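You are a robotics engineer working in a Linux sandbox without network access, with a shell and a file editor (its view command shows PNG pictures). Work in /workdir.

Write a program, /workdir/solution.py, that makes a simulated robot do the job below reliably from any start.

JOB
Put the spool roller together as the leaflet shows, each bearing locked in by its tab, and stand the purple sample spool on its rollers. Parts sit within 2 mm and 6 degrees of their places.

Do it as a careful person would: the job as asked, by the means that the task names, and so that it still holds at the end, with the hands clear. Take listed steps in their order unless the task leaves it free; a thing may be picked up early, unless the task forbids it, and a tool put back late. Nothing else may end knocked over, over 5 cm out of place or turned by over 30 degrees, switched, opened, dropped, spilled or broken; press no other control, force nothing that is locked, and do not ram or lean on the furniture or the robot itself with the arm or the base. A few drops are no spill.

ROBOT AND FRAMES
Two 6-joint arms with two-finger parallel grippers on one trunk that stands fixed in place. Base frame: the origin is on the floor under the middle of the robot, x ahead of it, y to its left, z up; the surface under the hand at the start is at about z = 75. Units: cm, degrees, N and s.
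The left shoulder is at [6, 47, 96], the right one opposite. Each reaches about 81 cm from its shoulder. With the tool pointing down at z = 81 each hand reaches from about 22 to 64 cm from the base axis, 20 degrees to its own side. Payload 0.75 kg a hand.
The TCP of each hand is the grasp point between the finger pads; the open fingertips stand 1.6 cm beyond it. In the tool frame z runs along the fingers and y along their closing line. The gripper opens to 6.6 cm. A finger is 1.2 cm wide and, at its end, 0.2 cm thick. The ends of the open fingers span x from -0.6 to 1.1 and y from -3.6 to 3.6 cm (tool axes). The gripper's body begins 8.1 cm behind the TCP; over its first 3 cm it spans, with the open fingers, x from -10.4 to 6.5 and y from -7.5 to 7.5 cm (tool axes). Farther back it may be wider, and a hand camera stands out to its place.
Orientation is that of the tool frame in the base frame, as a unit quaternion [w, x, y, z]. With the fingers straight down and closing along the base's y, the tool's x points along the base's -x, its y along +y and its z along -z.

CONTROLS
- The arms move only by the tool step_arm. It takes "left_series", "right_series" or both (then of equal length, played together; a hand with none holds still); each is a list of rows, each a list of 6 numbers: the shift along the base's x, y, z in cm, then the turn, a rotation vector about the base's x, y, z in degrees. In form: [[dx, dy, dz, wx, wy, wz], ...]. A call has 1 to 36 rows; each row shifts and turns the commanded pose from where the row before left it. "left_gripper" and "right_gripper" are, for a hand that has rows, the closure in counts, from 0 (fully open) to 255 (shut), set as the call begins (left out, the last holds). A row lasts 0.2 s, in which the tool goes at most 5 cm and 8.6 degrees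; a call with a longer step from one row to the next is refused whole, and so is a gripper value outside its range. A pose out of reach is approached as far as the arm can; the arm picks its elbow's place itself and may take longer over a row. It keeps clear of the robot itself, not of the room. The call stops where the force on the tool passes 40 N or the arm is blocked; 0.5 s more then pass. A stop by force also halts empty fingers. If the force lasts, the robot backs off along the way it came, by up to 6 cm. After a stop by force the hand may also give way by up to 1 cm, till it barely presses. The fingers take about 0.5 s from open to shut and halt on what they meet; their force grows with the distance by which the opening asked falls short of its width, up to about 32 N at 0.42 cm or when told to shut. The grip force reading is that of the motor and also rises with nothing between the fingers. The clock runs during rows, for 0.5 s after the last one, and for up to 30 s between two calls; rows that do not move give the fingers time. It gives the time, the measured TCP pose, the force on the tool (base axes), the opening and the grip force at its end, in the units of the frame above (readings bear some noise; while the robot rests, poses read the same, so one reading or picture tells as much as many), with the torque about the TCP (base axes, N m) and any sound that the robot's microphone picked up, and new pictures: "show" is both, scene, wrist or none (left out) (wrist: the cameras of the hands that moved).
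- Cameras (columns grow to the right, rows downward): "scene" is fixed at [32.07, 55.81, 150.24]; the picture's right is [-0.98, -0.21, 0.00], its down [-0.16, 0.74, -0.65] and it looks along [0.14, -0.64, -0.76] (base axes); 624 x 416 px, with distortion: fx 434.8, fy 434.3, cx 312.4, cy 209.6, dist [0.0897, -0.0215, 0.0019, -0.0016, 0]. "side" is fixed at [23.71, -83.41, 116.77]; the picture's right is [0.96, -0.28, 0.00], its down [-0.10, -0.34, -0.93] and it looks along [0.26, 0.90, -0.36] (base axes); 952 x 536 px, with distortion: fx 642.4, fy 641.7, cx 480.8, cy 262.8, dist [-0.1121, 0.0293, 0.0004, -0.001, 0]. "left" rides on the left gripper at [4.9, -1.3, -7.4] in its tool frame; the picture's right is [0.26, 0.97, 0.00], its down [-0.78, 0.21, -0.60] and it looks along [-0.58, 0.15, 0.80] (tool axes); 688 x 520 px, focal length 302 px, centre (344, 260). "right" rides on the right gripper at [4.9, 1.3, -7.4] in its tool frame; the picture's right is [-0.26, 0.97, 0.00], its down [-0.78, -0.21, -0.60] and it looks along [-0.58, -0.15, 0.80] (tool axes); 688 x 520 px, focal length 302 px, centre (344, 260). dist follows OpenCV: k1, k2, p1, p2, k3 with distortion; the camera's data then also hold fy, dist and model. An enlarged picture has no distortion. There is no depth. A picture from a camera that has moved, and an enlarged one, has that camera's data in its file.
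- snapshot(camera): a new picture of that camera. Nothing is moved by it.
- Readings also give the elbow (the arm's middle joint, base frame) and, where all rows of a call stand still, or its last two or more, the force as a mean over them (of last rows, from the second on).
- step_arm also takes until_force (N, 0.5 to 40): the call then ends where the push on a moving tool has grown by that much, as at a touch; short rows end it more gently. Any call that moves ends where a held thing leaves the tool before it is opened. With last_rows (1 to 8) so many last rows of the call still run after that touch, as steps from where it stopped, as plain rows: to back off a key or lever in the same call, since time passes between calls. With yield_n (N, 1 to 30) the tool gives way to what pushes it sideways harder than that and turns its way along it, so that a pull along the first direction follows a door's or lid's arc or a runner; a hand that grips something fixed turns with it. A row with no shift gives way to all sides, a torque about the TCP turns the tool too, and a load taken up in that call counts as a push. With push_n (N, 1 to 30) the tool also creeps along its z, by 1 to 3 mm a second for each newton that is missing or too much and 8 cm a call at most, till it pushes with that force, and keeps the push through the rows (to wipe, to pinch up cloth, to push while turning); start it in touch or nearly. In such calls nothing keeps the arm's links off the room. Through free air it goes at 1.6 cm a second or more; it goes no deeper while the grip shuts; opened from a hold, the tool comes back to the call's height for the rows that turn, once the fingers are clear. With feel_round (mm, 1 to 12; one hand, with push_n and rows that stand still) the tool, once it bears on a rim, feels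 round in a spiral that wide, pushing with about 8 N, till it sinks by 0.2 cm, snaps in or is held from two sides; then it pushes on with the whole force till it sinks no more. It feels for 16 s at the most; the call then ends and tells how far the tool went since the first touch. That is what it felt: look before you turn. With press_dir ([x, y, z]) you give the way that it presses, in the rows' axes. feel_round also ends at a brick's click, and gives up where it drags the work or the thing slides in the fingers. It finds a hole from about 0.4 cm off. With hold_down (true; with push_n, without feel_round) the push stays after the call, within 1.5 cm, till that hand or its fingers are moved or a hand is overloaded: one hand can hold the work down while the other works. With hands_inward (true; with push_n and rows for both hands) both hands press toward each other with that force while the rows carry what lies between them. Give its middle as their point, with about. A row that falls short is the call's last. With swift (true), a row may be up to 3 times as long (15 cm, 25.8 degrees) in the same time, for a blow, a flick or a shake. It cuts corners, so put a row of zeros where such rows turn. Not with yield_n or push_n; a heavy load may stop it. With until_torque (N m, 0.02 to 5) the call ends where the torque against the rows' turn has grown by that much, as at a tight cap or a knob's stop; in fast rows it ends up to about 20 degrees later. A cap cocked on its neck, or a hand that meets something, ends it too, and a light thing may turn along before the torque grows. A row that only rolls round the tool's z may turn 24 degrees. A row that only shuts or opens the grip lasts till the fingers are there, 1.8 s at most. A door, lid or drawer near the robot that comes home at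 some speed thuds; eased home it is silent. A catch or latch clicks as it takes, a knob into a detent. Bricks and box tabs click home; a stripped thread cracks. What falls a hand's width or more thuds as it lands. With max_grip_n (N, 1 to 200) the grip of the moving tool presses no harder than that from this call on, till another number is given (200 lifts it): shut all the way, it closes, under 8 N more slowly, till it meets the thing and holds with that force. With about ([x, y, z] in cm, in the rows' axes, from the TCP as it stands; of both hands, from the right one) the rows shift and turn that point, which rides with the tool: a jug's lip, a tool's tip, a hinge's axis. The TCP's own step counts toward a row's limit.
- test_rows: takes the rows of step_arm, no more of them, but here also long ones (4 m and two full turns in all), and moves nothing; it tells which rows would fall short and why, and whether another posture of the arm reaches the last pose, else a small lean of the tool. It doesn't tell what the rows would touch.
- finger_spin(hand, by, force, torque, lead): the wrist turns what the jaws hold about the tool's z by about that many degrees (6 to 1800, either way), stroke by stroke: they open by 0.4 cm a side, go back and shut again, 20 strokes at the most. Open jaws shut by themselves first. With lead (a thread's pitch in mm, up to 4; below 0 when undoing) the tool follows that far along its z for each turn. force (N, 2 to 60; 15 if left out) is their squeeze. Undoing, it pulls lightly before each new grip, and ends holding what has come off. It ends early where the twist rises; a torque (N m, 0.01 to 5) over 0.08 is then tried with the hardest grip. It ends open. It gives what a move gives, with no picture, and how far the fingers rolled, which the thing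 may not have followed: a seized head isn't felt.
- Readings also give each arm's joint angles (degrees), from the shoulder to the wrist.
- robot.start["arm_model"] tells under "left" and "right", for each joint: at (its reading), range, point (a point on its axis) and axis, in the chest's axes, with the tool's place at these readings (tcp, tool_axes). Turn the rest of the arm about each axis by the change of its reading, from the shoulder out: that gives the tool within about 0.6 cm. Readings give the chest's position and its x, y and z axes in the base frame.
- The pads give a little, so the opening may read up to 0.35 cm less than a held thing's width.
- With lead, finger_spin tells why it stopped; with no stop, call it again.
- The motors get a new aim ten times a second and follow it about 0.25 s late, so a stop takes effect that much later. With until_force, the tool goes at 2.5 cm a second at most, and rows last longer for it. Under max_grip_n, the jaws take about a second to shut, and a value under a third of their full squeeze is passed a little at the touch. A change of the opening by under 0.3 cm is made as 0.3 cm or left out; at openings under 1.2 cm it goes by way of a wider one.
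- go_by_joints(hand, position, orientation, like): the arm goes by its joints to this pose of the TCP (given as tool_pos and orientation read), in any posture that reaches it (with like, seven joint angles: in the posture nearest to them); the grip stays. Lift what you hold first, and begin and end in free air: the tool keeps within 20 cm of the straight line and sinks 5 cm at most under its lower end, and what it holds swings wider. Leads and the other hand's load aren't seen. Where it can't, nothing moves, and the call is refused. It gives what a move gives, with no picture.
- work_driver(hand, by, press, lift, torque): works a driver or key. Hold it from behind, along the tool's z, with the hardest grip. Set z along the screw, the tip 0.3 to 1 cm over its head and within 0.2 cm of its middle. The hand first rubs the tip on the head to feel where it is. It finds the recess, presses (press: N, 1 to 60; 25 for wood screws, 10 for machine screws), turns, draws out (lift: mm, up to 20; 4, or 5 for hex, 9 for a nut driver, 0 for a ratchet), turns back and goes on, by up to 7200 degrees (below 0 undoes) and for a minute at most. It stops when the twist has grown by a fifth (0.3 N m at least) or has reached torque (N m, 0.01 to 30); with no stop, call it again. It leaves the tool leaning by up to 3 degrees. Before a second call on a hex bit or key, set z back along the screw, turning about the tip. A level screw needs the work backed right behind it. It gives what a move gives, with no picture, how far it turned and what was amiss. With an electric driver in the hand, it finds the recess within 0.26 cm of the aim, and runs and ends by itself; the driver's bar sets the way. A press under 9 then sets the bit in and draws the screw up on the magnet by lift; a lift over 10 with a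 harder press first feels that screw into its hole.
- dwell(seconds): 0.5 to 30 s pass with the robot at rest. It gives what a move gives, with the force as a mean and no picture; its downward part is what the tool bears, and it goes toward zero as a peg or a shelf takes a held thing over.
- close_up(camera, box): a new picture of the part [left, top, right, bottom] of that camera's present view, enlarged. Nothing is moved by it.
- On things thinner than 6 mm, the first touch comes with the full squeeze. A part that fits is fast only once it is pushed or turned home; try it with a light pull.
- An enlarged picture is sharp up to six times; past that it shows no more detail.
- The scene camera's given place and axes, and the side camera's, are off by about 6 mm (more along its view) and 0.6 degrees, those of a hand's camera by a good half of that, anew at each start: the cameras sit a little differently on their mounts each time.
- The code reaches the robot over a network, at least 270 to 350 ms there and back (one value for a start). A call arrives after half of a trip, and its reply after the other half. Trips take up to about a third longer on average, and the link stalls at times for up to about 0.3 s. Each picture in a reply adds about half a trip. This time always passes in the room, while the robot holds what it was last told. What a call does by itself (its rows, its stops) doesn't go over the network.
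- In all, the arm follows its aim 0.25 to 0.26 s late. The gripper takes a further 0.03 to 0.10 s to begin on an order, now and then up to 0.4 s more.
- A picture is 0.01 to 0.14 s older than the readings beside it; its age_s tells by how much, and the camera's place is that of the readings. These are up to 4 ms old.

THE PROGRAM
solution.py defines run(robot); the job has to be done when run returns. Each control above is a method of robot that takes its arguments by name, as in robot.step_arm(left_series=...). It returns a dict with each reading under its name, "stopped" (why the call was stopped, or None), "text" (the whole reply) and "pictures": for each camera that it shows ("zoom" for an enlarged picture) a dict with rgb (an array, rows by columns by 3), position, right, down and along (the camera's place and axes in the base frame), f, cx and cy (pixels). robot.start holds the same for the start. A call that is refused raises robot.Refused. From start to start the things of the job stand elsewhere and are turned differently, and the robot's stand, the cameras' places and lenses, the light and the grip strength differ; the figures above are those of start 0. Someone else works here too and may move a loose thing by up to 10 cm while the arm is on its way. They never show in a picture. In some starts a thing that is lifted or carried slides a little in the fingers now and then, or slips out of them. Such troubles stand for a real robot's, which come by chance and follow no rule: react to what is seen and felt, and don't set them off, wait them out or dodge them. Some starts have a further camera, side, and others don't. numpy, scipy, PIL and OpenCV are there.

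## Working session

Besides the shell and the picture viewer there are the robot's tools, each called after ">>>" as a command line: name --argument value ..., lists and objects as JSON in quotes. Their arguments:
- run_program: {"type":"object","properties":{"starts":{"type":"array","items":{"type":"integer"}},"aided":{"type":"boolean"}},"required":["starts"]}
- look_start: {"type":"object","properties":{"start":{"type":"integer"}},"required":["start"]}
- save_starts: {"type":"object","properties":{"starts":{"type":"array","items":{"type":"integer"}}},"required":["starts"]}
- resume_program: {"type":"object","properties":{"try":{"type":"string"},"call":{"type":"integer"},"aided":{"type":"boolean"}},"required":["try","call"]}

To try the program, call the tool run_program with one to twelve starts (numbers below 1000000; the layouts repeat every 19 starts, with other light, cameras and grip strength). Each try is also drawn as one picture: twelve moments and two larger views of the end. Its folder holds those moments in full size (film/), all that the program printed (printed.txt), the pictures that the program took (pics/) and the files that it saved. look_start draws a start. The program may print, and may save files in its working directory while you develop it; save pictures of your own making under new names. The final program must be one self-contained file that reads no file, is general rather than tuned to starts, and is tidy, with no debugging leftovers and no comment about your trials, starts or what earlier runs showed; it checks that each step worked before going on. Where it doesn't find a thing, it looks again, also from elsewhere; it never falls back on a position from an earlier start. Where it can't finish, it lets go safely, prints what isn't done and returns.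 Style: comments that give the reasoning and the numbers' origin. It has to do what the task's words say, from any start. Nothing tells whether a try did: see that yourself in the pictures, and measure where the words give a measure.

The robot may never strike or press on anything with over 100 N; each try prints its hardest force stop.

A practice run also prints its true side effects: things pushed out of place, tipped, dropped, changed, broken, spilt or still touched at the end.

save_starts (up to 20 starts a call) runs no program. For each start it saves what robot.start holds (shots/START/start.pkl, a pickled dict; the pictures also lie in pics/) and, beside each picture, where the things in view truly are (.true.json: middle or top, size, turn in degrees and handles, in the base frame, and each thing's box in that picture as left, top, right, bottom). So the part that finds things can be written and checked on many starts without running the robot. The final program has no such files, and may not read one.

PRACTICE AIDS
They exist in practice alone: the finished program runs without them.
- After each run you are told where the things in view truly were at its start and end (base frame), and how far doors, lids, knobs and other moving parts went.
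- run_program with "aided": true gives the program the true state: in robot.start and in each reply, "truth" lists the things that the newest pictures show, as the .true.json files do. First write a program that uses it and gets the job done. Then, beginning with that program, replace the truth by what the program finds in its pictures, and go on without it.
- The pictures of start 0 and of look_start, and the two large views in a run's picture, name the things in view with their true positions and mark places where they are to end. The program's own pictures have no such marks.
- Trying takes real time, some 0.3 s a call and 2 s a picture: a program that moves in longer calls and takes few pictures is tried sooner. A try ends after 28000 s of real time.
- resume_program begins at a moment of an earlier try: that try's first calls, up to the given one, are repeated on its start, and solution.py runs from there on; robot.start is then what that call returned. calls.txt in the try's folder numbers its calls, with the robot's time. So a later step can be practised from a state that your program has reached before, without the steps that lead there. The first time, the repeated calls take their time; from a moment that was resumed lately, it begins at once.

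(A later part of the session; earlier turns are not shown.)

```bash
cd /workdir/dev; cat src/30_arm*; cat src/40_vision*
```

```text
# -------------------------------------------------------------------------------------------- Arms
# Joints are in the order waist, shoulder, elbow, forearm roll, wrist pitch, wrist roll.

# From the robot's arm model: the links' lengths, and the upper arm's slant at zero.
UPPER_ARM, FOREARM, HAND, ELBOW_BEND = 30.594, 30.0, 20.0, 11.31
# The joints' working ranges: those of the arm model or less, so that there is room to correct.
JOINTS_FROM, JOINTS_TO = np.array([-60, -60, 0, -110, 18, -168]), np.array([130, 67, 160, 110, 121, 168])
# The tool pointing straight down.
DOWN = np.diag([-1.0, 1.0, -1.0])
# The widest gap, and the middle of the pads, which lies off the TCP (see FINGER).
OPEN, PAD_X = 6.6, 0.35
PAD = np.array([PAD_X, 0, 1.2])
# The hand cameras' pictures, in pixels.
VIEW, FOCAL = np.array([688, 520]), 302.3
# The servos' gains of this type of arm in N m/rad, turned into N cm a degree.
STIFFNESS = np.array([43, 265, 227, 78, 37, 10.4]) * 100 * RAD
# Measured as the gap between aims and readings: how far an aim must lead before friction lets the
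# joint follow, and how far each joint sags when the upper arm, the forearm, the tool's z or its x is level.
DEAD_BAND = np.array([0.2, 0.72, 0.43, 0.1, 0.1, 0.3])
WEIGHT = np.array([[0, 0, 0, 0], [1.0, 0.46, 0.09, 0], [0, 0.62, 0, 0],
                   [0, 0, 0.63, 0], [0, 0, 0.52, 0], [0, 0, 0, -0.23]])
MOST_ROWS = 36


class Stopped(Exception):
    """A move ended early."""


def play(orders, gap=None):
    """Send joint aims, a row each, to one arm or to both: orders is {arm: aims}."""
    rows = {arm: arm.rows(aims) for arm, aims in orders.items()}
    grips = {} if gap is None else {arm.name + '_gripper': round(255 * (1 - min(gap, OPEN) / OPEN)) for arm in orders}
    first = next(iter(orders))
    for i in range(0, len(rows[first]), MOST_ROWS):
        reply = first.robot.step_arm(**{arm.name + '_series': rows[arm][i:i + MOST_ROWS] for arm in orders}, **grips)
        for arm, aims in orders.items():
            arm.read(reply)
            arm.aim = aims[:i + MOST_ROWS][-1]
        if reply['stopped']:
            for arm in orders:
                arm.take_aim()
            raise Stopped(reply['stopped'])
        # Friction alone shows as up to 15 N, and no step here needs more than 10 N besides.
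        if max(norm(arm.force) for arm in orders) > 28:
            raise Stopped('the hand presses on something')


class Arm:
    """One arm, moved in true poses: its readings are corrected by what its camera has seen.

    q are the joint angles as read, aim those that the robot steers for. The force reading drowns
    in friction, so a touch is told by where the hand gets to, and a force is made by aiming beyond.
    """

    def __init__(self, robot, name):
        self.robot, self.name = robot, name
        self.side = 1 if name == 'left' else -1
        self.shoulder = np.array([6.0, 47.0 * self.side, 96.0])
        self.signs = np.array([-self.side, 1, 1, -self.side, 1, -self.side])
        self.read(robot.start)
        # way tells on which side of its dead band each aim lies; sag is what WEIGHT leaves unexplained.
        self.aim, self.way = self.q.copy(), np.zeros(6)
        self.sag, self.empty_sag = np.zeros(6), np.zeros(6)
        self.held, self.hold, self.grasp = None, None, None
        self.drawn_mount = inv(self.read_pose) @ camera_pose(robot.start['pictures'][name])
        self.set_errors(np.zeros(18))

    def set_errors(self, errors):
        """Offsets of the six joints, of the arm's foot (a nudge) and of the camera on its mount (a nudge)."""
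        self.errors = errors
        self.foot = nudge(pose(at=self.shoulder), errors[6:12]) @ pose(at=-self.shoulder)
        self.mount = nudge(self.drawn_mount, errors[12:])

    def links(self, q):
        """The tool's pose by the drawing, with each joint's axis and a point on it."""
        a = q * self.signs
        turned = rot((0, 0, a[0]))
        forearm = turned @ rot((0, a[1] + a[2], 0))
        rolled = forearm @ rot((0, 0, a[3]))
        R = rolled @ rot((0, a[4], 0)) @ rot((0, 0, a[5]))
        elbow = self.shoulder + UPPER_ARM * (turned @ rot((0, a[1] + ELBOW_BEND, 0)))[:, 2]
        wrist = elbow + FOREARM * forearm[:, 2]
        axes = np.array([UP, turned[:, 1], turned[:, 1], forearm[:, 2], rolled[:, 1], R[:, 2]])
        points = np.array([self.shoulder, self.shoulder, elbow, wrist, wrist, wrist])
        return pose(R, wrist + HAND * R[:, 2]), axes * self.signs[:, None], points

    def solve(self, T, least_bend=0.0):
        """The joint angles (elbow up) of a pose by the drawing; the arm stretches out if it is too far."""
        x, y, z = T[:3, 3] - HAND * T[:3, 2] - self.shoulder
        cos = (x * x + y * y + z * z - UPPER_ARM ** 2 - FOREARM ** 2) / (2 * UPPER_ARM * FOREARM)
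        bend = max(least_bend * RAD, math.acos(min(1.0, max(-1.0, cos))))
        heading = math.atan2(y, x)
        rise = math.atan2(math.hypot(x, y), z) - math.atan2(FOREARM * math.sin(bend),
                                                            UPPER_ARM + FOREARM * math.cos(bend))
        M = (rot((0, 0, heading / RAD)) @ rot((0, (rise + bend) / RAD, 0))).T @ T[:3, :3]
        q = np.array([heading, rise, bend, math.atan2(M[1, 2], M[0, 2]),
                      math.acos(min(1.0, max(-1.0, M[2, 2]))), math.atan2(M[2, 1], -M[2, 0])])
        return q / RAD * self.signs + [0, -ELBOW_BEND, ELBOW_BEND, 0, 0, 0]

    def tool_at(self, q):
        """The tool's true pose at these readings."""
        return self.foot @ self.links(q + self.errors[:6])[0]

    def joints_for(self, T):
        """The readings at a true pose. The robot follows no aim with a straighter elbow than 18 degrees."""
        return self.solve(inv(self.foot) @ T, 18) - self.errors[:6]

    def room(self, T):
        """By how many degrees the joints keep inside their working ranges at this pose."""
        q = self.joints_for(T)
        stretch = norm(T[:3, 3] - HAND * T[:3, 2] - carry(self.foot, self.shoulder))
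        # At those 18 degrees the wrist is 59.8 cm out, and a centimetre less is worth 6 degrees or more.
        return min(np.min(q - JOINTS_FROM), np.min(JOINTS_TO - q), 6 * (59.8 - stretch))

    @property
    def tool(self):
        return self.tool_at(self.q)

    def read(self, reply):
        w, *v = reply[self.name + '_orientation']
        turn = unit(np.array(v)) * 2 * math.atan2(norm(v), w) / RAD
        self.read_pose = pose(turn, reply[self.name + '_tool_pos'])
        # The pose is given more finely than the joint angles are.
        self.q = self.solve(self.read_pose)
        self.gap = reply[self.name + '_finger_gap']
        self.force = np.array(reply[self.name + '_contact_force'])
        self.reply = reply

    def rows(self, aims):
        """The rows of step_arm that lead from the present aim through these."""
        poses = [self.links(q)[0] for q in [self.aim, *aims]]
        return [apart(b, a).tolist() for a, b in zip(poses, poses[1:])]

    def take_aim(self):
        """Give the arm its own pose as its aim, so that the aim is known again."""
        self.aim, self.way = self.q.copy(), np.zeros(6)
        with contextlib.suppress(self.robot.Refused):
            self.read(self.robot.go_by_joints(hand=self.name, position=list(self.reply[self.name + '_tool_pos']),
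                                              orientation=list(self.reply[self.name + '_orientation'])))

    def droop(self, q):
        """How far the aims must lead the joints to carry the arm's weight."""
        T, axes, points = self.links(q)
        levers = np.array([unit(points[2] - points[1]), unit(points[3] - points[2]), T[:3, 2], T[:3, 0]])
        return self.sag + (axes * (WEIGHT @ np.cross(levers, UP))).sum(1)

    def take_up_slack(self, way, aim):
        """The aim, moved across each joint's dead band to the side that the joint is to go."""
        before, self.way = self.way, np.clip(way, -1, 1)
        return aim + DEAD_BAND * (self.way - before)

    def pressing(self, T, force, rows=3):
        """Aims that lead to T and beyond it by as much as makes the soft joints push with that force."""
        q = self.joints_for(T)
        _, axes, points = self.links(q)
        bend = np.cross(axes, carry(T, PAD) - points) @ force / STIFFNESS
        start = self.take_up_slack((q - self.q) / 0.1 + bend / DEAD_BAND, self.aim)
        goal = q + self.droop(q) + bend + DEAD_BAND * self.way
        return [start + (goal - start) * i / rows for i in range(rows + 1)]

    def press(self, force):
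        """Push with that force from where the hand is."""
        play({self: self.pressing(self.tool, force)})

    def follow(self, path, speed=2.5, rest=2, learn=0.25, gap=None):
        """Move through joint angles at most speed cm a row, rest some rows, and learn that share of the sag."""
        aims, before, last = [], self.q, self.aim
        for q in path:
            ready = self.take_up_slack((q - before) / 0.1, last)
            if not aims and speed <= 1.5:
                # Else the joints would set off one by one, and the hand stray by up to 4 mm.
                aims, last = [ready], ready
            goal = q + self.droop(q) + DEAD_BAND * self.way
            step = apart(self.links(goal)[0], self.links(last)[0])
            # A row may turn by 8.6 degrees; 6.5 leave room for the bow of a way by the joints.
            n = math.ceil(max(norm(step[:3]) / speed, np.abs(goal - last).max() / (2.4 * speed),
                              norm(step[3:]) / 6.5, 1e-6))
            aims += [last + (goal - last) * (i + 1) / n for i in range(n)]
            start, before, last = before, q, goal
        play({self: aims + [last] * rest}, gap)
        slack = self.aim - self.q - self.droop(self.q)
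        # Friction and load together keep no joint more than 2 degrees from its aim.
        if learn and np.abs(slack).max() > 4:
            self.take_aim()
            raise Stopped(f'the {self.name} arm is held back')
        moved = np.abs(self.q - start) > 0.12
        expected = np.where(moved, DEAD_BAND * np.sign(self.q - start), np.clip(slack, -DEAD_BAND, DEAD_BAND))
        self.sag += (slack - expected) * learn

    def line(self, T, start=None):
        """Joint angles along the straight way to T, at most 2 cm and 5 degrees apart."""
        start = self.tool if start is None else start
        step = apart(T, start)
        n = math.ceil(max(norm(step[:3]) / 2.0, norm(step[3:]) / 5, 1e-6))
        return [self.joints_for(nudge(start, step * (i + 1) / n)) for i in range(n)]

    def move(self, T, **options):
        """Go straight to T through free air."""
        self.follow(self.line(T), **options)

    def glide(self, *poses, speed=0.25):
        """Move slowly through these poses, on a way where the tool may touch something."""
        path = [q for a, b in zip((self.tool, *poses), poses) for q in self.line(b, a)]
        self.follow(path, speed, rest=1, learn=0)

    def settle(self, T, point=PAD):
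        """Correct until a point of the tool is where it would be at T; the joints scatter by 1 mm."""
        for _ in range(3):
            if norm((carry(self.tool, point) - carry(T, point)) * [1, 1, 0.6]) < 0.1:
                break
            self.follow([self.joints_for(T)], rest=1)

    def grip(self, gap):
        """Set the fingers; four rows at rest cover their delay and their half second of travel."""
        play({self: [self.aim] * 4}, gap)

    def take_up(self, thing, grasp, hold):
        """Note that the hand has a thing, at the pose hold in the tool's axes."""
        self.held, self.grasp, self.hold, self.empty_sag = thing, grasp, hold, self.sag.copy()

    def unload(self):
        """Forget the sag that came from the held thing's weight; the small parts cause none to speak of."""
        if self.held.kind in (BASE, SPOOL):
            self.sag = self.empty_sag.copy()

    def put_off(self):
        """Note that the hand bears its thing no more."""
        self.unload()
        self.held.T, self.held = self.tool @ self.hold, None

    def fingers(self, T=None, gap=None):
        """The fingers as (shape, pose), with the tool at T."""
        T, gap = self.tool if T is None else T, self.gap if gap is None else gap
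        return [(shape, T @ pose(at=(0, side * gap / 2, 0))) for side, shape in FINGERS.items()]

    def bulk(self, T):
        """The gripper's body and the forearm as (shape, pose), with the tool at T."""
        _, axes, points = self.links(self.joints_for(T) + self.errors[:6])
        along = unit(points[3] - points[2])
        forearm = self.foot @ pose(np.array([np.cross(axes[2], along), axes[2], along]).T, points[2])
        return [(PALM, T), (FOREARM_BODY, forearm)]

    def load(self, T):
        return [(self.held.shape, T @ self.hold)] if self.held else []

    def body(self, T, gap):
        return self.fingers(T, gap) + self.bulk(T) + self.load(T)

    def sight(self, point, turn, tilt):
        """A way up from point: tilt off the vertical, and turned inward from the way to the shoulder."""
        x, y, _ = self.shoulder - point
        return rot((0, 0, math.atan2(y, x) / RAD + self.side * turn)) @ rot((0, tilt, 0)) @ UP

    def picture(self, point, radius):
        """A picture of that radius round a point; it is sharp up to a sixfold enlargement."""
        x, y, z = carry(inv(self.tool @ self.mount), point)
        z = max(z, 1.0)
        half = VIEW / 2 * np.clip(radius * FOCAL / z / (VIEW[1] / 2), 1 / 6, 1)
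        middle = np.clip(VIEW / 2 + np.array([x, y]) * FOCAL / z, half, VIEW - half)
        reply = self.robot.close_up(camera=self.name, box=[round(v) for v in (*(middle - half), *(middle + half))])
        raw, = reply['pictures'].values()
        # The arm creeps a little between calls; the camera's given place tells how far.
        self.q = self.solve(camera_pose(raw) @ inv(self.drawn_mount))
        return Picture(raw, self.tool @ self.mount, self.fingers() + self.load(self.tool))


LOOSE = spread([0.5, 0.5, 0.4, 6, 6, 6])
RESTING = spread([0.5, 0.5, 0.1, 0.1, 0.1, 6])
ORANGE, GREEN, BLUE, PURPLE = (4, 32), (100, 155), (205, 247), (247, 305)


def camera_pose(raw):
    return pose(rotvec(np.array([raw['right'], raw['down'], raw['along']], float).T), raw['position'])


class View:
    """What a hand camera sees from a pose; f and centre are those of the picture, in pixels."""

    def __init__(self, camera, f=FOCAL, centre=VIEW / 2):
        self.camera, self.f, self.centre = camera, f, centre

    def project(self, points):
        p = carry(inv(self.camera), points)
        return p[..., :2] / np.maximum(p[..., 2:], 0.1) * self.f + self.centre

    def rays(self, pixels):
        flat = (np.asarray(pixels) - self.centre) / self.f
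        return np.concatenate([flat, np.ones(flat.shape[:-1] + (1,))], -1) @ self.camera[:3, :3].T

    def on_level(self, pixels, z):
        rays = self.rays(pixels)
        return self.camera[:3, 3] + rays * (z - self.camera[2, 3]) / np.minimum(rays[..., 2:], -1e-3)

    def scale(self, point):
        """Pixels a centimetre at that place."""
        return self.f / max(1.0, (point - self.camera[:3, 3]) @ self.camera[:3, 2])

    def hidden(self, points, others):
        hidden = np.zeros(len(points), bool)
        for shape, T in others:
            back = inv(T)
            hidden |= shape.hides(carry(back, self.camera[:3, 3]), carry(back, points))
        return hidden

    def outline(self, shape, T, others=(), most=2000):
        """The edge points in view, their pixels and the edges' normals in the picture."""
        points, tangents, outward = (a[::1 + len(a) // most] for a in shape.edges(carry(inv(T), self.camera[:3, 3])))
        outside, ahead, points = (carry(T, p) for p in (points + 0.03 * outward, points + 1e-3 * tangents, points))
        pixels = self.project(points)
        along = self.project(ahead) - pixels
        # An edge that points at the camera has no direction to speak of.
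        seen = np.linalg.norm(along, axis=1) > 0.25e-3 * self.scale(carry(T, shape.centre))
        seen &= (pixels > 3).all(1) & (pixels < VIEW - 4).all(1)
        seen[seen] = ~self.hidden(outside[seen], [(shape, T), *others])
        return points[seen], pixels[seen], unit(along[seen])[:, ::-1] * [-1, 1]

    def in_view(self, shape, T, others):
        """The share of the shape's outline that is in the picture and not hidden by others."""
        points, _, outward = shape.edges(carry(inv(T), self.camera[:3, 3]))
        points = carry(T, (points + 0.03 * outward)[::3])
        points = points[~self.hidden(points, [(shape, T)])]
        pixels = self.project(points)
        share = np.mean((pixels > 3).all(1) & (pixels < VIEW - 4).all(1) & ~self.hidden(points, others))
        # Seen edge on, a bearing is a mirror between two lines; its face shows well from 25 degrees on.
        return share * min(1.0, self.facing(shape, T) / 0.42)

    def facing(self, shape, T):
        """The sine of the angle under which the shape's face is seen; 1 if it shows well from all sides."""
        return 1.0 if shape.face is None else abs(T[:3, :3] @ shape.face @ unit(T[:3, 3] - self.camera[:3, 3]))


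class Picture(View):
    """A hand camera's picture, with the camera's true pose and the fingers in front of it."""

    def __init__(self, raw, camera, fingers):
        super().__init__(camera, raw['f'], np.array([raw['cx'], raw['cy']]))
        self.rgb, self.fingers = raw['rgb'], fingers
        # The root evens out the contrast of edges on dark and on bright things.
        self.image = np.sqrt(self.rgb.astype(np.float32) + 4)

    def steps(self, pixels, normals, reach, kind):
        """Places and strengths of the colour steps along each normal, within reach pixels."""
        offsets = np.arange(-reach, reach + 1.0)
        lines = pixels[:, None] + offsets[:, None] * normals[:, None] - 0.5
        along = (normals[:, ::-1] * [1, -1])[:, None]
        profile = sum(cv2.remap(self.image, (lines + k * along).astype(np.float32), None, cv2.INTER_LINEAR,
                                borderMode=cv2.BORDER_REPLICATE) for k in (-1.7, 0, 1.7)) / 3
        slope = np.linalg.norm(gaussian_filter1d(profile, 1.0, axis=1, order=1, mode='nearest'), axis=2)
        left, middle, right = slope[:, :-2], slope[:, 1:-1], slope[:, 2:]
        exact = 0.5 * (left - right) / np.minimum(left - 2 * middle + right, -1e-6)
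        peak = (middle > left) & (middle >= right) & (middle > 0.07)
        strengths = np.minimum(middle, 0.8) * peak
        if kind and kind.colour in (GREEN, BLUE):
            # Where a small part's colour ends, it is the part's edge and not one behind it.
            inside = cv2.remap(self.colour(kind), lines.astype(np.float32), None, cv2.INTER_LINEAR)
            inside = np.pad(inside, ((0, 0), (2, 2)), 'edge')
            strengths *= 1 + 1.5 * np.abs(inside[:, 6:] - inside[:, :-6])
        return offsets[1:-1] + np.clip(exact, -0.5, 0.5), strengths

    def fit(self, shape, T, cov, others=(), reach=10.0, kind=None):
        """Lay the shape's edges on the picture's, with T and cov as what is known beforehand.

        Gives the pose, what the picture tells of it (an information matrix) and the share of
        the edge points that lie on an edge.
        """
        known, prior = T, np.linalg.inv(cov)
        info, share = np.zeros((6, 6)), 0.0
        for width in np.geomspace(reach, 1.2, 2 + round(2.5 * math.log(reach))):
            points, pixels, normals = self.outline(shape, T, others)
            if len(points) < 12:
                return T, np.zeros((6, 6)), 0.0
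            p = carry(inv(self.camera), points)
            pull = np.c_[normals, -(normals * p[:, :2]).sum(1) / p[:, 2]] * self.f / p[:, 2:]
            pull = pull @ self.camera[:3, :3].T
            J = np.c_[pull, np.cross(points - T[:3, 3], pull) * RAD]
            places, strengths = self.steps(pixels, normals, int(2.5 * width) + 3, kind)
            off, step, rows = apart(T, known), np.zeros(6), np.arange(len(J))
            for _ in range(5):
                weights = strengths * np.exp(-0.5 * ((places - (J @ step)[:, None]) / width) ** 2)
                best = weights.argmax(1)
                weight, place = weights[rows, best] / width ** 2, places[rows, best]
                info = J.T @ (J * weight[:, None])
                step = np.linalg.solve(info + prior, J.T @ (weight * place) - prior @ off)
            T = nudge(T, step)
            share = np.mean((np.abs(place - J @ step) < 1.5) & (strengths[rows, best] > 0.1))
        return T, info, share

    @functools.lru_cache(8)
    def maps(self, kind, shrink):
        """How well the picture shows an edge in each of eight directions, and the kind's colour."""
        small = cv2.resize(self.image, None, fx=shrink, fy=shrink, interpolation=cv2.INTER_AREA)
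        dx, dy = (cv2.Sobel(small, cv2.CV_32F, a, 1 - a) / 8 for a in (1, 0))
        maps = []
        for turn in np.arange(8) * np.pi / 8:
            across = np.linalg.norm(dx * math.cos(turn) + dy * math.sin(turn), axis=2)
            along = np.linalg.norm(dx * math.sin(turn) - dy * math.cos(turn), axis=2)
            edge = np.clip((across - 1.2 * along) / 0.35, 0, 1)
            maps.append(cv2.blur(cv2.dilate(edge, np.ones((3, 3))), (3, 3)) - 0.5 * cv2.blur(edge, (15, 15)))
        maps.append(cv2.resize(self.colour(kind), small.shape[1::-1], interpolation=cv2.INTER_AREA))
        return np.array(maps, np.float32)

    @functools.lru_cache(8)
    def colour(self, kind):
        """Where the picture has the colour of this kind of part, from 0 to 1."""
        smooth = cv2.blur(self.rgb, (3, 3))
        hue, saturation, value = cv2.split(cv2.cvtColor(smooth, cv2.COLOR_RGB2HSV_FULL).astype(np.float32))
        if kind.colour == 'black':
            return np.float32(value < 0.55 * np.percentile(value, 85))
        if kind.colour == 'white':
            # The bench and the trays are yellowish, whatever the camera's colour cast.
            blue, bright = (smooth[..., 2] + 12.0) / (smooth[..., 1] + 12.0), value > 0.5 * np.percentile(value, 85)
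            return np.float32(np.clip((blue - np.median(blue[bright])) / 0.05, 0, 1) * bright * (saturation < 90))
        if kind.colour == 'red':
            # A seal is so dark in the shade that only a lead of red over equal green and blue is left.
            red, green, blue = cv2.split(smooth.astype(np.float32))
            return np.clip((red - green - 1.5 * np.abs(green - blue) - 1) / (0.35 * red + 4), 0, 1)
        low, high = kind.colour
        hued = ((hue * 360 / 256 - low) % 360 < high - low) & (value > 20)
        if kind.colour == ORANGE:
            # The floor of the room is orange too, but paler; a frame is that pale only in bright glare.
            return np.float32(hued * np.clip((saturation - 150 + 0.7 * np.maximum(value - 175, 0)) / 40, 0, 1))
        # Glare pales a face, so a bright one needs less saturation.
        return np.float32(hued & (saturation > 110 - 0.25 * value))

    def spots(self, kind, T, others=()):
        """The pixels at which a part at T must show its colour; a face seen under 12 degrees shows none."""
        points = carry(T, kind.spots if self.facing(kind.shape, T) > 0.2 else kind.spots[:0])
        pixels = self.project(points[~self.hidden(points, [*others] + [(kind.shape, T)] * kind.painted)])
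        return pixels[((pixels > 0) & (pixels < VIEW - 1)).all(1)]

    def coloured(self, kind, T, others=(), unseen=0.0):
        x, y = self.spots(kind, T, others).astype(int).T
        return self.colour(kind)[y, x].mean() if len(x) > 2 else unseen

    def spill(self, kind, T, others):
        """How much of a band 1.5 mm outside the part's silhouette has its colour too."""
        _, pixels, normals = self.outline(kind.shape, T, others, 300)
        width = max(3.0, 0.15 * self.scale(carry(T, kind.shape.centre)))
        band = np.vstack([pixels + width * normals, pixels - width * normals])
        band = band[((band > 0) & (band < VIEW - 1)).all(1)]
        alike = [(kind.shape, T), *self.fingers] + [body for body in others if body[0] is kind.shape]
        x, y = band[~self.hidden(self.camera[:3, 3] + 99 * self.rays(band), alike)].astype(int).T
        return self.colour(kind)[y, x].sum() / (len(x) + 1)

    def steely(self, T, others):
        """Whether a bearing at T shows both steel rings: in green they are five times as bright as the seal."""
        face = 0.37 * np.sign(T[:3, 1] @ (self.camera[:3, 3] - T[:3, 3]))
        points = np.vstack([carry(T, lift('y', polygon(0, radius, 32), face)) for radius in (0.5, 0.76, 1.01)])
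        x, y = np.clip(self.project(points), 0, VIEW - 1).astype(int).T
        inner, seal, outer = cv2.blur(self.rgb, (3, 3))[y, x, 1].reshape(3, -1) + 8.0
        seen = ~self.hidden(points, others).reshape(3, -1).any(0)
        return seen.any() and np.median((np.minimum(inner, outer) / seal)[seen]) > 2

    def merit(self, kind, fit, others):
        """How good a fit is: edges alone can't tell a face of a part from the whole of it."""
        T, _, share = fit
        return share + 0.3 * self.coloured(kind, T, others) - 0.5 * self.spill(kind, T, others)

    def search(self, kind, poses, reach, others=()):
        """These poses with scores, each shifted by up to reach cm to where edges and colour agree."""
        shape = kind.shape
        scale = self.scale(carry(poses[0], shape.centre))
        shrink = min(1.0, 1.25 ** round(math.log(kind.detail / scale, 1.25)))
        maps = self.maps(kind, shrink)
        r = math.ceil(reach * scale * shrink)
        limit = np.array(maps.shape[:0:-1]) - 1
        windows = np.lib.stride_tricks.sliding_window_view(np.pad(maps, ((0, 0), (r, r), (r, r))),
                                                           (2 * r + 1, 2 * r + 1), axis=(1, 2))
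        found = []
        for T in poses:
            _, pixels, normals = self.outline(shape, T, others, 250)
            spots = self.spots(kind, T, others)
            if len(pixels) < 25:
                continue
            ways = np.round(np.arctan2(normals[:, 1], normals[:, 0]) / (np.pi / 8)).astype(int) % 8
            (x, y), (u, v) = (np.clip(p * shrink, 0, limit).astype(int).T for p in (pixels, spots))
            score = windows[ways, y, x].sum(0) / (len(x) + 8) + 0.5 * windows[8, v, u].sum(0) / (len(u) + 1)
            shift = (np.array(np.unravel_index(score.argmax(), score.shape)[::-1]) - r) / shrink
            middle = carry(T, shape.centre)
            found.append((score.max(), shifted(T, self.on_level(self.project(middle) + shift, middle[2]) - middle)))
        return sorted(found, key=lambda f: -f[0])

    def candidates(self, kind):
        """The pixels at which such a part is likely: where its colour gathers."""
        height = TRAY_FLOOR + kind.height / 2
        scale = self.scale(self.on_level(self.centre, height))
        amount = cv2.GaussianBlur(self.colour(kind), (0, 0), min(25.0, 0.25 * kind.shape.radius * scale))
        pixels = []
        for _ in range(120):
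            y, x = np.unravel_index(amount.argmax(), amount.shape)
            if amount[y, x] < kind.least_colour:
                break
            pixels.append(np.array([x, y]))
            size = kind.shape.radius * self.scale(self.on_level(pixels[-1], height))
            cv2.circle(amount, (int(x), int(y)), max(3, int(0.9 * size)), 0, -1)
        return pixels

    def best_fit(self, kind, starts, covs, others):
        """The best fit from several poses, under each of covs: the firmest first, and that has the benefit of the doubt.

        The size of a thing tells its distance only to about 1 %.
        """
        shape, fits = kind.shape, []
        for T, (rank, cov) in itertools.product(starts, enumerate(covs)):
            fit = self.fit(shape, T, cov, others, np.clip(0.3 * self.scale(carry(T, shape.centre)), 4, 14), kind)
            fits.append((self.merit(kind, fit, others) - 0.05 * rank, fit))
        T, info, share = max(fits, key=lambda f: f[0])[1]
        sight = np.r_[carry(T, shape.centre) - self.camera[:3, 3], 0, 0, 0]
        return T, blurred(info, spread([0.01] * 3 + [0.1] * 3) + np.outer(sight, sight) * 0.01 ** 2), share

    def match(self, kind, poses, reach, others, tries=4):
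        """Search round these poses and fit the best few."""
        found = [T for _, T in self.search(kind, poses, reach, self.fingers)[:tries]]
        return self.best_fit(kind, found + poses[:1], (RESTING, LOOSE), others)

    def shows(self, kind, T, share, others, view):
        """Whether a fit is to be believed: by its edges, its colour and how much of the part is in view."""
        coloured, spill = self.coloured(kind, T, others), self.spill(kind, T, others)
        # Steel and the guide's glossy ring mirror what is round them and so lack some edges;
        # a colour that ends just at the outline makes up for that.
        clean = kind in (BEARING, GUIDE) and coloured > 0.9 and (spill < 0.05 or (kind is BEARING and self.steely(T, others)))
        return (share >= SURE - 0.08 * clean and self.in_view(kind.shape, T, others) >= view
                and coloured >= (0.25 if kind.painted else 0.45) and (kind.colour not in (GREEN, BLUE) or spill < 0.2))
```

```bash
cd /workdir/dev; cat src/50_kinds*; cat src/60_calib*; cat src/70_cell*
```

```text
class Kind:
    """A kind of part: its shape, its colour and the ways in which it can rest on a floor."""

    def __init__(self, name, shape, rests, colour, detail, spots=None, least_colour=0.3):
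        self.name, self.shape, self.colour, self.detail = name, shape, colour, detail
        self.least_colour, self.height = least_colour, shape.high[2] - shape.low[2]
        # The colour shows at spots on the surface or, if the part is all of that colour, throughout.
        grid = np.random.default_rng(0).uniform(shape.low, shape.high, (1000, 3))
        self.inside = grid[shape.distance(grid) < -0.05][:60]
        self.painted = spots is not None
        self.spots = spots if self.painted else self.inside
        self.rests = []
        for turn, period in rests:
            points = carry(pose(turn), shape.skin)
            self.rests.append((pose(turn, -np.r_[(rot(turn) @ shape.centre)[:2], points[:, 2].min()]), period))

    def settled(self, T, floor):
        """The pose nearest to T in which the part rests on that floor."""
        up = T[:3, :3] @ min((rest[2, :3] for rest, _ in self.rests), key=lambda up: angle(up, T[2, :3]))
        T = about(carry(T, self.shape.centre), unit(np.cross(up, UP)) * angle(up, UP)) @ T
        return shifted(T, UP * (floor - carry(T, self.shape.points)[:, 2].min()))

    def overlaps(self, T, bodies):
        """Whether the part at T would share much of its room with one of the bodies."""
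        return any(np.mean(shape.distance(carry(inv(U) @ T, self.inside)) < 0) > 0.3 for shape, U in bodies)

    def poses(self, place, step=12, rests=None):
        return [pose((0, 0, yaw), place) @ rest for rest, period in self.rests[:rests] for yaw in np.arange(0, period, step)]


FRAME = Kind('frame', frame_shape(), [((0, 0, 0), 360), ((90, 0, 0), 360), ((-90, 0, 0), 360)], ORANGE, 7)
ROLLER = Kind('roller', roller_shape(), [((0, 0, 0), 180)], 'white', 9)
BEARING = Kind('bearing', bearing_shape(), [((0, 0, 0), 180), ((90, 0, 0), 1)], 'red', 18,
               np.vstack([lift('y', polygon(0, 0.76, 16), y) for y in (-0.36, 0.36)]), 0.04)
TAB = Kind('tab', tab_shape(), [((79.3, 0, 0), 360), ((0, 0, 0), 180), ((180, 0, 0), 180)], BLUE, 12)
GUIDE = Kind('guide', guide_shape(), [((0, 0, 0), 180), ((0, 90, 0), 360), ((84, 0, 0), 360)], GREEN, 12)
SPOOL = Kind('spool', spool_shape(), [((0, 0, 0), 180), ((90, 0, 0), 1)], PURPLE, 5,
             np.vstack([lift('y', polygon(0, 5.75, 24), y) for y in (-1.4, 0, 1.4)]))
BASE = Kind('base', base_shape(), [((0, 0, 0), 360)], 'black', 6)
FRAME_HOLDER = holder_shape(5.25, 0.6, 0.3, 0.8)
TRAY, TRAY_Y = tray_shape(), 13.02
SURE = 0.7
PARTS = {FRAME: 2, SPOOL: 1, BASE: 1, TAB: 4, GUIDE: 1, ROLLER: 2, BEARING: 4}
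# What is fixed on a tray: (shape, x, y), from the holder of its frame, with y toward the tray's middle.
ON_BOTH = [(FRAME_HOLDER, 0, 0), (TRAY, 0, TRAY_Y), (rails_shape(0.85, 1.25, 3.5, 0.25), 6.2, 9.02),
           *[(holder_shape(0.8, 0.37, 0.3, 0.35), x, 6.02) for x in (0, -5)],
           *[(holder_shape(1.53, 0.18, 0.3, 0.8), x, 10.82) for x in (0, -5.5)]]
FIXTURES = [[(shape, pose(at=(x * side, y, 0))) for shape, x, y in ON_BOTH + [own]]
            for side, own in ((1, (holder_shape(0.57, 0.68, 0.28, 0.67), 0, 21.02)),
                              (-1, (rails_shape(2.35, 2.85, 3.0, 0.5), 0, 21.82)))]


def grasp_pose(point, closing, ahead, depth):
    """The tool's pose with the middle of its pads on point and its tips depth beyond that."""
    R = np.array([np.cross(closing, ahead), closing, ahead]).T
    return pose(R, point - R @ (PAD_X, 0, 1.6 - depth))


Grasp = collections.namedtuple('Grasp', 'pose width gap cost')


def fan(point, closing, width, depth, leans, cost=0.0, slacks=(0.9, 0.5), ahead=-UP, flipped=0.0):
    """Grasps on one pair of faces that lean about the closing line, the camera on either side."""
    return [Grasp(grasp_pose(np.array(point), m * closing, rot(closing * lean) @ ahead, depth), width, width + slack,
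                  cost + 1.5 * i + flipped * (m < 0))
            for lean in leans for m in (1, -1) for i, slack in enumerate(slacks)]


GRASPS = {
    BASE: fan((0, 0, 1.0), Y, 6.06, 0.3, (0, -15, 15), 0, [0.54]) + fan((0, 0, 1.15), Y, 6.06, 0.25, (-30, 30, -42, 42), 0, [0.54]),
    FRAME: fan((0, 0, 4.4), Y, 1.13, 0.55, [0], 0, [1.2]) + fan((0, 0, 4.75), Y, 1.13, 0.45, (-12, 12), 0.5, [1.2])
    + [g for x in (-1.45, 1.45) for g in fan((x, 0.31, 4.5), Y, 1.76, 0.6, (-35, -20, 20, 35), 1.5, [1.2])]
    + [g for x in (-4.3, 4.3) for g in fan((x, 0, 4.7), X, 1.78, 0.35, (-45, 45), 6, [0.4])],
    ROLLER: fan((0, 0, 0), X, 1.8, 0.45, (0, 12, 24, 36)),
    BEARING: fan((0, 0.5, 0), X, 2.2, 0.35, (-25, -32), flipped=5) + fan((0, 0.4, 0), X, 2.2, 0.25, (-45, -55), 2)
    + fan((0, 0, 0.5), Y, 0.7, 0.3, [0], 1) + fan((0, 0.15, 0), X, 2.2, 0.3, (-90, -75), 3),
    TAB: fan((0, 0, 3.1), X, 2.2, 0.35, (0, 15)) + fan((0, 0, 3.25), X, 2.2, 0.25, (30, 40, 50, 60))
    + fan((0, 0, 3.35), X, 2.2, 0.25, (75, 90, 105)) + fan((0, 0, 3.35), X, 2.2, 0.25, [116], 1, [0.9])
    + fan((0, 0, 3.0), Y, 1.2, 0.4, (0, 15, 30), 0.3)
    + [g for lean in (-35, -20, 0, 20, 35) for g in fan((0.3 * np.sign(lean), 0.17 + 0.5 * abs(math.sin(lean * RAD)), 3.0), UP, 1.2, 0, [lean], 2, [1.0], -Y)]
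    + fan((0, 0, 1.8), X, 3.0, 0.2, (-15, 15), 3, ahead=-Y) + fan((0, 0, 1.8), X, 3.0, 0.05, (-30, 30, -45, 45), 3, ahead=-Y),
    GUIDE: fan((0, 0, 3.75), X, 1.0, 0.6, (0, 15, 30, 45)) + fan((0, 0, 3.6), Y, 2.0, 0.35, (0, 15, 30, 45), 1),
    SPOOL: fan((0, 0, 5.4), Y, 5.0, 0.9, (0, 15, 30, 42), 0, [1.6]),
}
FLIPS = [np.eye(4), pose((0, 0, 180))]
SPINS = [pose((0, spin, 0)) @ flip for spin in range(-180, 180, 12) for flip in FLIPS]
TURNS = {BASE: FLIPS[:1], FRAME: FLIPS[:1], ROLLER: SPINS, BEARING: SPINS, TAB: FLIPS, GUIDE: FLIPS, SPOOL: FLIPS}


class Thing:
    """A part at pose T. Once it is built in, seat is its pose on the base."""

    def __init__(self, kind, T):
        self.kind, self.shape, self.T, self.seat = kind, kind.shape, T, None
        self.tried = []

    @property
    def centre(self):
        return carry(self.T, self.shape.centre)


def joined(kind, members):
    """Several (shape, pose) as a kind of their own, to be sought by the colour of kind."""
    group = copy.copy(kind)
    group.shape = Group(members)
    group.spots = np.vstack([np.zeros((0, 3))] + [carry(T, kind.spots) for shape, T in members if shape is kind.shape])
    return group


ERROR_SIGMAS = np.array([1.5, 1, 1, 2.5, 2.5, 2, 0.6, 0.6, 1.0, 0.4, 0.4, 0.4, 0.25, 0.25, 0.3, 0.4, 0.4, 0.4])


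def swing(axes, points, place):
    """The nudges, as columns, that a degree about each of these axes gives to a thing at place."""
    return np.vstack([np.cross(axes, place - points).T * RAD, np.transpose(axes)])


class Calibration:
    """Finds both arms' errors from many views of things that stand still (least squares)."""

    def __init__(self, arms):
        self.arms = arms
        self.marks, self.views = [], []

    def add_mark(self, T):
        """A thing whose height and tilt are known, as it rests on a floor."""
        self.marks.append([T, T])
        return len(self.marks) - 1

    def add_view(self, arm, mark, camera, T, info, slack):
        """Note a fit; mark None stands for the arm's own fingers, which belong at its tool."""
        back = np.kron(np.eye(2), camera[:3, :3])
        self.views.append((arm, arm.q.copy(), mark, inv(camera) @ T, back.T @ blurred(info, slack) @ back))

    def solve(self):
        """Gives each view's misfit, in deviations."""
        sigmas = np.r_[ERROR_SIGMAS, ERROR_SIGMAS, [9, 9, 0.03, 0.4, 0.4, 20] * len(self.marks)]
        for _ in range(4):
            off = np.concatenate([arm.errors for arm in self.arms] + [apart(*mark) for mark in self.marks])
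            A, b, misfits = np.diag(sigmas ** -2.0), -off / sigmas ** 2, []
            for arm, q, mark, seen, info in self.views:
                tool, axes, points = arm.links(q + arm.errors[:6])
                tool = arm.foot @ tool
                camera = tool @ arm.mount
                T, J = camera @ seen, np.zeros((6, len(sigmas)))
                mine = J[:, 18 * self.arms.index(arm):]
                mine[:3, 12:15] = tool[:3, :3]
                mine[:, 15:18] = swing(tool[:3, :3].T, camera[:3, 3], T[:3, 3])
                if mark is not None:
                    mine[:, :6] = swing(axes, points, T[:3, 3])
                    mine[:3, 6:9] = np.eye(3)
                    mine[:, 9:12] = swing(np.eye(3), arm.shoulder, T[:3, 3])
                    J[:, 36 + 6 * mark:42 + 6 * mark] = -np.eye(6)
                miss = apart(T, tool if mark is None else self.marks[mark][0])
                turn = np.kron(np.eye(2), camera[:3, :3])
                weight = turn @ info @ turn.T
                misfits.append(math.sqrt(max(0, miss @ weight @ miss) / 6))
                weight = weight / (1 + (misfits[-1] / 2) ** 2)
                A += J.T @ weight @ J
                b -= J.T @ weight @ miss
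            step = np.linalg.solve(A, b)
            for i, arm in enumerate(self.arms):
                arm.set_errors(arm.errors + step[18 * i:18 * i + 18])
            for mark, move in zip(self.marks, step[36:].reshape(-1, 6)):
                mark[0] = nudge(mark[0], move)
        return np.array(misfits)


class Failed(Exception):
    """A step did not work."""


class Bench:
    """Both arms and what is known of the things on the bench: moving, looking and finding."""

    def __init__(self, robot):
        self.robot = robot
        self.arms = self.left, self.right = Arm(robot, 'left'), Arm(robot, 'right')
        self.things, self.trays, self.walls = [], [], [(TRUNK, np.eye(4))]

    def all(self, kind):
        return [thing for thing in self.things if thing.kind is kind]

    def other(self, arm):
        return self.right if arm is self.left else self.left

    def bodies(self, *without):
        skip = [*without] + [arm.held for arm in self.arms]
        fixtures = [(shape, tray @ T) for tray, members in zip(self.trays, FIXTURES) for shape, T in members]
        return [(t.shape, t.T) for t in self.things if t not in skip] + fixtures + self.walls

    def floor(self, point, kind):
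        """The height of what lies under such a part at a point: the base, a tray, or else the bench."""
        if kind is not BASE and any(np.abs(carry(inv(base.T), point)[:2]).max() < 6.5 for base in self.all(BASE)):
            return TABLE + BASE_TOP
        inside = [np.abs(carry(inv(tray), point)[:2] - (0, TRAY_Y)) < (10, 16.5) for tray in self.trays]
        return TRAY_FLOOR if not self.trays or np.all(inside, axis=1).any() else TABLE

    def front(self):
        """The trays' near edge; the bench ends 2 cm before it."""
        return min([tray[0, 3] for tray in self.trays] or [23]) - 10.2

    def travel(self, arm, goal, alone=True):
        """Go up, across by the joints and down to goal, no higher than clearance needs; an empty hand opens."""
        other = self.other(arm)
        if alone and norm(other.tool[:2, 3] - goal[:2, 3]) < 45:
            self.park(other)
        start, others = arm.tool, self.bodies() + other.body(other.tool, other.gap)
        gap, ways = arm.gap if arm.held else OPEN, []
        for height in min(start[2, 3], goal[2, 3]) + np.array([0, 2, 4, 7, 10, 14, 19, 25]):
            high_start, high_goal = (shifted(T, UP * max(0, height - T[2, 3])) for T in (start, goal))
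            a, b = arm.joints_for(high_start), arm.joints_for(high_goal)
            n = math.ceil(max(np.abs(b - a).max() / 8, norm(high_goal[:3, 3] - high_start[:3, 3]) / 2, 1))
            path = arm.line(high_start) if high_start[2, 3] > start[2, 3] else []
            path += [a + (b - a) * (i + 1) / n for i in range(n)]
            path += arm.line(goal, high_goal) if high_goal[2, 3] > goal[2, 3] else []
            short = 0.0
            for T in map(arm.tool_at, path):
                # The arm trails its aim by a good centimetre at speed; near the ends it is slow.
                wanted = min(1.5, 0.3 * norm(T[:3, 3] - start[:3, 3]), 0.3 * norm(T[:3, 3] - goal[:3, 3]))
                short += wanted - clearance(arm.body(T, gap), others, wanted) if wanted > 0.1 else 0
            ways.append((short, path))
            if short < 0.01:
                break
        arm.follow(min(ways, key=lambda way: way[0])[1], 3.0 if arm.held else 4.0, rest=3, gap=None if arm.held else OPEN)

    def park(self, arm):
        goal = pose(DOWN, (27, 36 * arm.side, 103))
        if norm(arm.tool[:3, 3] - goal[:3, 3]) > 3:
            self.travel(arm, goal, alone=False)

    def view(self, arm, target, way, distance):
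        """Bring the camera to about that way from target, which then shows just past the fingertips.

        Gives False if the arm can't.
        """
        eye = arm.mount[:3, 3]
        line = unit(np.array([PAD_X, 0, 6.0]) - eye)
        poses = []
        for yaw, pitch, roll in itertools.product(range(-180, 180, 20), range(-30, 51, 10), (-25, 0, 25)):
            R = rot((0, 0, yaw)) @ rot((0, -pitch, 0)) @ rot((roll, 0, 0)) @ DOWN
            T = pose(R, target - R @ (eye + line * distance))
            off = angle(-R @ line, way)
            if off < 35 and T[2, 3] > TABLE + 10:
                poses.append((off + 0.1 * abs(roll) + 0.04 * np.abs(arm.joints_for(T) - arm.q).max(), T))
        others = self.bodies()
        for _, T in sorted(poses, key=lambda p: p[0]):
            if arm.room(T) > 2 and clearance(arm.body(T, OPEN), others, 3) >= 3:
                self.travel(arm, T)
                return True
        return False

    def blockers(self, arm, picture, *without):
        """What may hide a thing from this arm's camera."""
        other = self.other(arm)
        return picture.fingers + self.bodies(*without) + other.body(other.tool, other.gap)

    def rested(self, kind, picture, fit, others):
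        """A pose seen, made exact by the floor that the part rests on, unless it leans on something."""
        T, info, share = fit
        middle = carry(T, kind.shape.centre)
        resting = kind.settled(T, self.floor(middle, kind))
        fused, misfit = fuse(resting, spread([2, 2, 0.07, 1, 1, 20]), T, info)
        if misfit < 4:
            return fused
        low = carry(resting, kind.shape.centre)
        resting = shifted(resting, picture.on_level(picture.project(middle), low[2]) - low)
        fitted, _, fitting = picture.fit(kind.shape, resting, spread([0.3, 0.3, 0.003, 0.1, 0.1, 5]), others, 6, kind)
        as_good = fitting > share - 0.08 and picture.shows(kind, fitted, fitting, others, 0.35) and not kind.overlaps(fitted, others)
        return fitted if as_good or middle[2] < low[2] - 0.5 else T

    def look(self, arm, thing, reach, picture=None):
        """Find a loose thing again within reach of where it was, from where the arm is."""
        kind = thing.kind
        picture = picture or arm.picture(thing.centre, kind.shape.radius + 0.3 + reach)
        others = self.blockers(arm, picture, thing)
        guesses = [about(thing.centre, (0, 0, yaw)) @ T for yaw in (0, -10, 10)
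                   for T in (thing.T, kind.settled(thing.T, self.floor(thing.centre, kind)))]
        T, _, share = fit = picture.match(kind, guesses, reach, others)
        if not picture.shows(kind, T, share, others, 0.35):
            return False
        thing.T = self.rested(kind, picture, fit, others)
        return True

    def look_round(self, arm, thing):
        """Find a thing again, and its tray and neighbours, which the fingers have to pass."""
        picture = arm.picture(thing.centre, thing.shape.radius + 4)
        for i, members in enumerate(FIXTURES):
            if norm(carry(self.trays[i], (0, TRAY_Y, 0)) - thing.centre) < 15:
                holders = joined(TAB, [member for member in members if member[0] is not TRAY])
                others = picture.fingers + [(t.shape, t.T) for t in self.things]
                T, info, share = picture.match(holders, self.trays[i:i + 1], 0.8, others, 1)
                if share > 0.6:
                    self.trays[i] = level(fuse(self.trays[i], spread([0.4, 0.4, 0.05, 0.3, 0.3, 1]), T, info)[0], TRAY_FLOOR)
        for near in self.things:
            if near is not thing and near.seat is None and norm(near.centre - thing.centre) < thing.shape.radius + near.shape.radius + 2:
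                self.look(arm, near, 0.8, picture)
        return self.look(arm, thing, 1.2)

    def vantage(self, arm, T, shape, U, enough, *without):
        """T, or a pose beside it, from which the camera sees enough of a shape at U past fingers and load."""
        other, gap, seen = self.other(arm), arm.gap if arm.held else OPEN, []
        others = self.bodies() + other.body(other.tool, other.gap)
        for by in [(0, 0, 0)] + [(*p, r / 3) for r in (3, 6, 9) for p in polygon(0, r, 8)]:
            V = shifted(T, by)
            if not seen or (arm.room(V) > 0 and clearance(arm.body(V, gap), others, 0.7) >= 0.7):
                hiding = arm.fingers(V, gap) + arm.load(V) + self.bodies(*without)
                seen.append((View(V @ arm.mount).in_view(shape, U, hiding), V))
                if seen[-1][0] > enough:
                    break
        return max(seen, key=lambda s: s[0])[1]

    def recognise(self, arm, kind, poses, reach):
        """Take an enlarged picture of a likely place, and note the part if it is there."""
        picture = arm.picture(carry(poses[0], kind.shape.centre), kind.shape.radius + reach)
        others = self.blockers(arm, picture)
        T, _, share = fit = picture.match(kind, poses, reach, others)
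        if kind is BASE and share > 0.6:
            # Only the square hole tells the base's two ends apart.
            T, _, share = fit = picture.best_fit(kind, [T @ pose((0, 0, a)) for a in (0, 90, 180, 270)], [LOOSE], others)
        if not picture.shows(kind, T, share, others, 0.55 if kind is BEARING else 0.65):
            return None
        # The floor of the room can pass for a seal or a frame, but its colour does not end at the outline.
        spill = picture.spill(kind, T, others)
        if (kind is BEARING and spill > 0.28) or (kind is FRAME and spill > 0.2 and share < 0.85):
            return None
        T = self.rested(kind, picture, fit, others) if self.trays else T
        # A part that lines up with a known one of its kind is that one, seen again.
        beyond = 2 * carry(T, kind.inside) - picture.camera[:3, 3]
        if (picture.hidden(beyond, [(t.shape, t.T) for t in self.all(kind)]).mean() > 0.35
                or kind.overlaps(T, [(t.shape, t.T) for t in self.things])):
            return None
        self.things.append(Thing(kind, T))
        return self.things[-1]

    def scan(self, arm, target, kinds, radius=13):
        """Look for the missing parts of these kinds in a picture round target."""
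        picture = arm.picture(target, radius)
        hands = self.blockers(arm, picture, *self.things)
        # The trays are found by the frames, which stand upright in their holders till they are taken.
        rests = None if self.trays else 1
        for kind in self.missing(kinds):
            for pixel in picture.candidates(kind):
                floor = self.floor(picture.on_level(pixel, TABLE + BASE_TOP + kind.height / 2), kind)
                middle = picture.on_level(pixel, floor + kind.height / 2)
                # The floor of the room, in front of the bench, is reddish too.
                if (not self.missing([kind]) or middle[0] < self.front() - 2 or norm((middle - target)[:2]) > radius
                        or picture.hidden(middle[None], [(t.shape, t.T) for t in self.things] + hands)[0]):
                    continue
                others = self.blockers(arm, picture)
                T, _, share = picture.match(kind, kind.poses((*middle[:2], floor), 12, rests), 0.6 * kind.shape.radius + 0.4, others)
                if (share > 0.55 and picture.in_view(kind.shape, T, others) > 0.3
                        and picture.coloured(kind, T, others) > (0.1 if kind.painted else 0.45)):
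                    poses = kind.poses((*carry(T, kind.shape.centre)[:2], floor), 12, rests)
                    self.recognise(arm, kind, [T] + poses, 0.3 * kind.shape.radius + 0.5)

    def missing(self, kinds=PARTS):
        return [kind for kind in kinds if len(self.all(kind)) < PARTS[kind]]

    def hunt(self, kinds, targets, radius=13, distance=30, rounds=4):
        """Look at these places, from a new side in each round, till no part of these kinds is missing."""
        for turn, target in itertools.product(range(rounds), targets):
            if not self.missing(kinds):
                break
            for arm in sorted(self.arms, key=lambda arm: (bool(arm.held), norm(target - arm.shoulder))):
                if self.view(arm, target, arm.sight(target, (-45, 135, 10, 80)[turn], 25), distance):
                    self.scan(arm, target, kinds, radius)
                    break
        return not self.missing(kinds)

    def find_again(self, thing):
        """Hunt for a thing that is not where it was: there first, then in wider and wider rings."""
        self.things.remove(thing)
        middle, known = np.r_[thing.centre[:2], TABLE + 1], list(self.things)
        for radius, count in ((0, 1), (9, 4), (20, 8)):
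            targets = [np.maximum(middle + np.r_[p, 0], (self.front() + 4, -99, 0)) for p in polygon(0, radius, count)]
            if self.hunt([thing.kind], targets, rounds=2):
                found = min((t for t in self.things if t not in known), key=lambda t: norm(t.centre - middle))
                thing.T = found.T
                self.things[self.things.index(found)] = thing
                return
        raise Failed(f'a {thing.kind.name} is not to be found')

    def calibrate(self):
        """Find the two frames, and from many views of them what each arm's readings are off by."""
        targets = [np.array([x, y, TABLE + 3.0]) for x, y in ((42, 14), (42, -18), (50, 0), (34, 0), (42, 28), (42, -32))]
        if not self.hunt([FRAME], targets, radius=22, distance=40):
            raise Failed('the two side frames are not to be found')
        frames = sorted(self.all(FRAME), key=lambda frame: -frame.centre[1])
        calibration, marks = Calibration(self.arms), {}
        # Eight views with the hand turned and tilted in all ways fix an arm's errors; a view of
        # the other arm's frame then puts both arms into the same world.
        own = ((0, 30, 24), (50, 20, 19), (100, 40, 26), (75, 5, 22), (30, 50, 24), (-20, 10, 30), (-70, 25, 22), (-120, 10, 20))
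        for arm, frame, views in ((self.left, frames[0], own), (self.right, frames[1], own),
                                  (self.right, frames[0], ((0, 35, 36), (-30, 40, 40))),
                                  (self.left, frames[1], ((0, 35, 36), (-30, 40, 40)))):
            good = 0
            for turn, tilt, distance in views * 2:
                if good == len(views):
                    break
                if not self.view(arm, frame.centre, arm.sight(frame.centre, -turn, tilt), distance):
                    continue
                reach = 3.5 if good < 2 else 1.2
                picture = arm.picture(frame.centre, 5.3 + reach)
                others = picture.fingers + [(FRAME_HOLDER, frame.T)] * (good >= 2)
                turned = [about(frame.centre, (0, 0, yaw)) @ frame.T for yaw in (-10, -5, 0, 5, 10)]
                T, _, share = picture.match(FRAME, turned, reach, picture.fingers, 3)
                T, info, share = picture.fit(FRAME.shape, T, spread([1, 1, 1, 4, 4, 4]),
                                             picture.fingers + [(FRAME_HOLDER, T)], 5)
                if share < SURE:
                    before = frame.centre
                    self.find_again(frame)
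                    if norm(frame.centre - before) > (4 if good < 2 else 1):
                        marks.pop(frame, None)
                    continue
                if frame not in marks:
                    marks[frame] = calibration.add_mark(FRAME.settled(T, TRAY_FLOOR))
                calibration.add_view(arm, marks[frame], picture.camera, T, info, spread([0.015] * 3 + [0.08] * 3))
                calibration.solve()
                for thing, mark in marks.items():
                    thing.T = calibration.marks[mark][0]
                good += 1
                if views is own and good in (6, 8):
                    self.view_fingers(arm, calibration, 3.0 if good == 6 else OPEN)
            if good < len(views) // 2:
                raise Failed(f'the {arm.name} camera has too few good views of a frame')
        self.trays = [level(frame.T, TRAY_FLOOR) for frame in frames]
        self.walls.append((CLUTTER, pose(at=(max(tray[0, 3] for tray in self.trays), 0, 0))))

    def view_fingers(self, arm, calibration, gap):
        """The fingertips in the picture tell where the camera sits on the hand."""
        if gap < OPEN:
            arm.grip(gap)
        picture = arm.picture(carry(arm.tool, (0.3, 0, 0.6)), max(2.4, 0.375 * gap + 1))
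        T, info, share = picture.fit(fingertips_shape(arm.gap), arm.tool, spread([0.15] * 3 + [0.4] * 3), reach=12)
        if share > 0.8:
            calibration.add_view(arm, None, picture.camera, T, info, spread([0.01, 0.01, 0.03, 0.4, 0.4, 0.4]))
            calibration.solve()

    def survey(self):
        """Find all parts that are missing: on the trays, and the base between them."""
        between = (self.trays[0][:3, 3] + self.trays[1][:3, 3]) / 2
        for tray in self.trays[::-1]:
            self.hunt(PARTS, [carry(tray, (0, y, 1)) for y in (21, 9)], rounds=1)
        self.hunt([BASE], [between + (x, y, 1) for x, y in ((6, 0), (14, 0), (6, 7), (6, -7))], 18, 34)
        targets = [carry(tray, (0, y, 1)) for tray in self.trays[::-1] for y in (10, 22)]
        if not self.hunt(PARTS, targets):
            self.hunt(PARTS, [t + (x, 0, 0) for t in [between] + targets for x in (-9, 9)], rounds=2)
        if self.missing():
            raise Failed('not to be found: ' + ', '.join(kind.name for kind in self.missing()))
```

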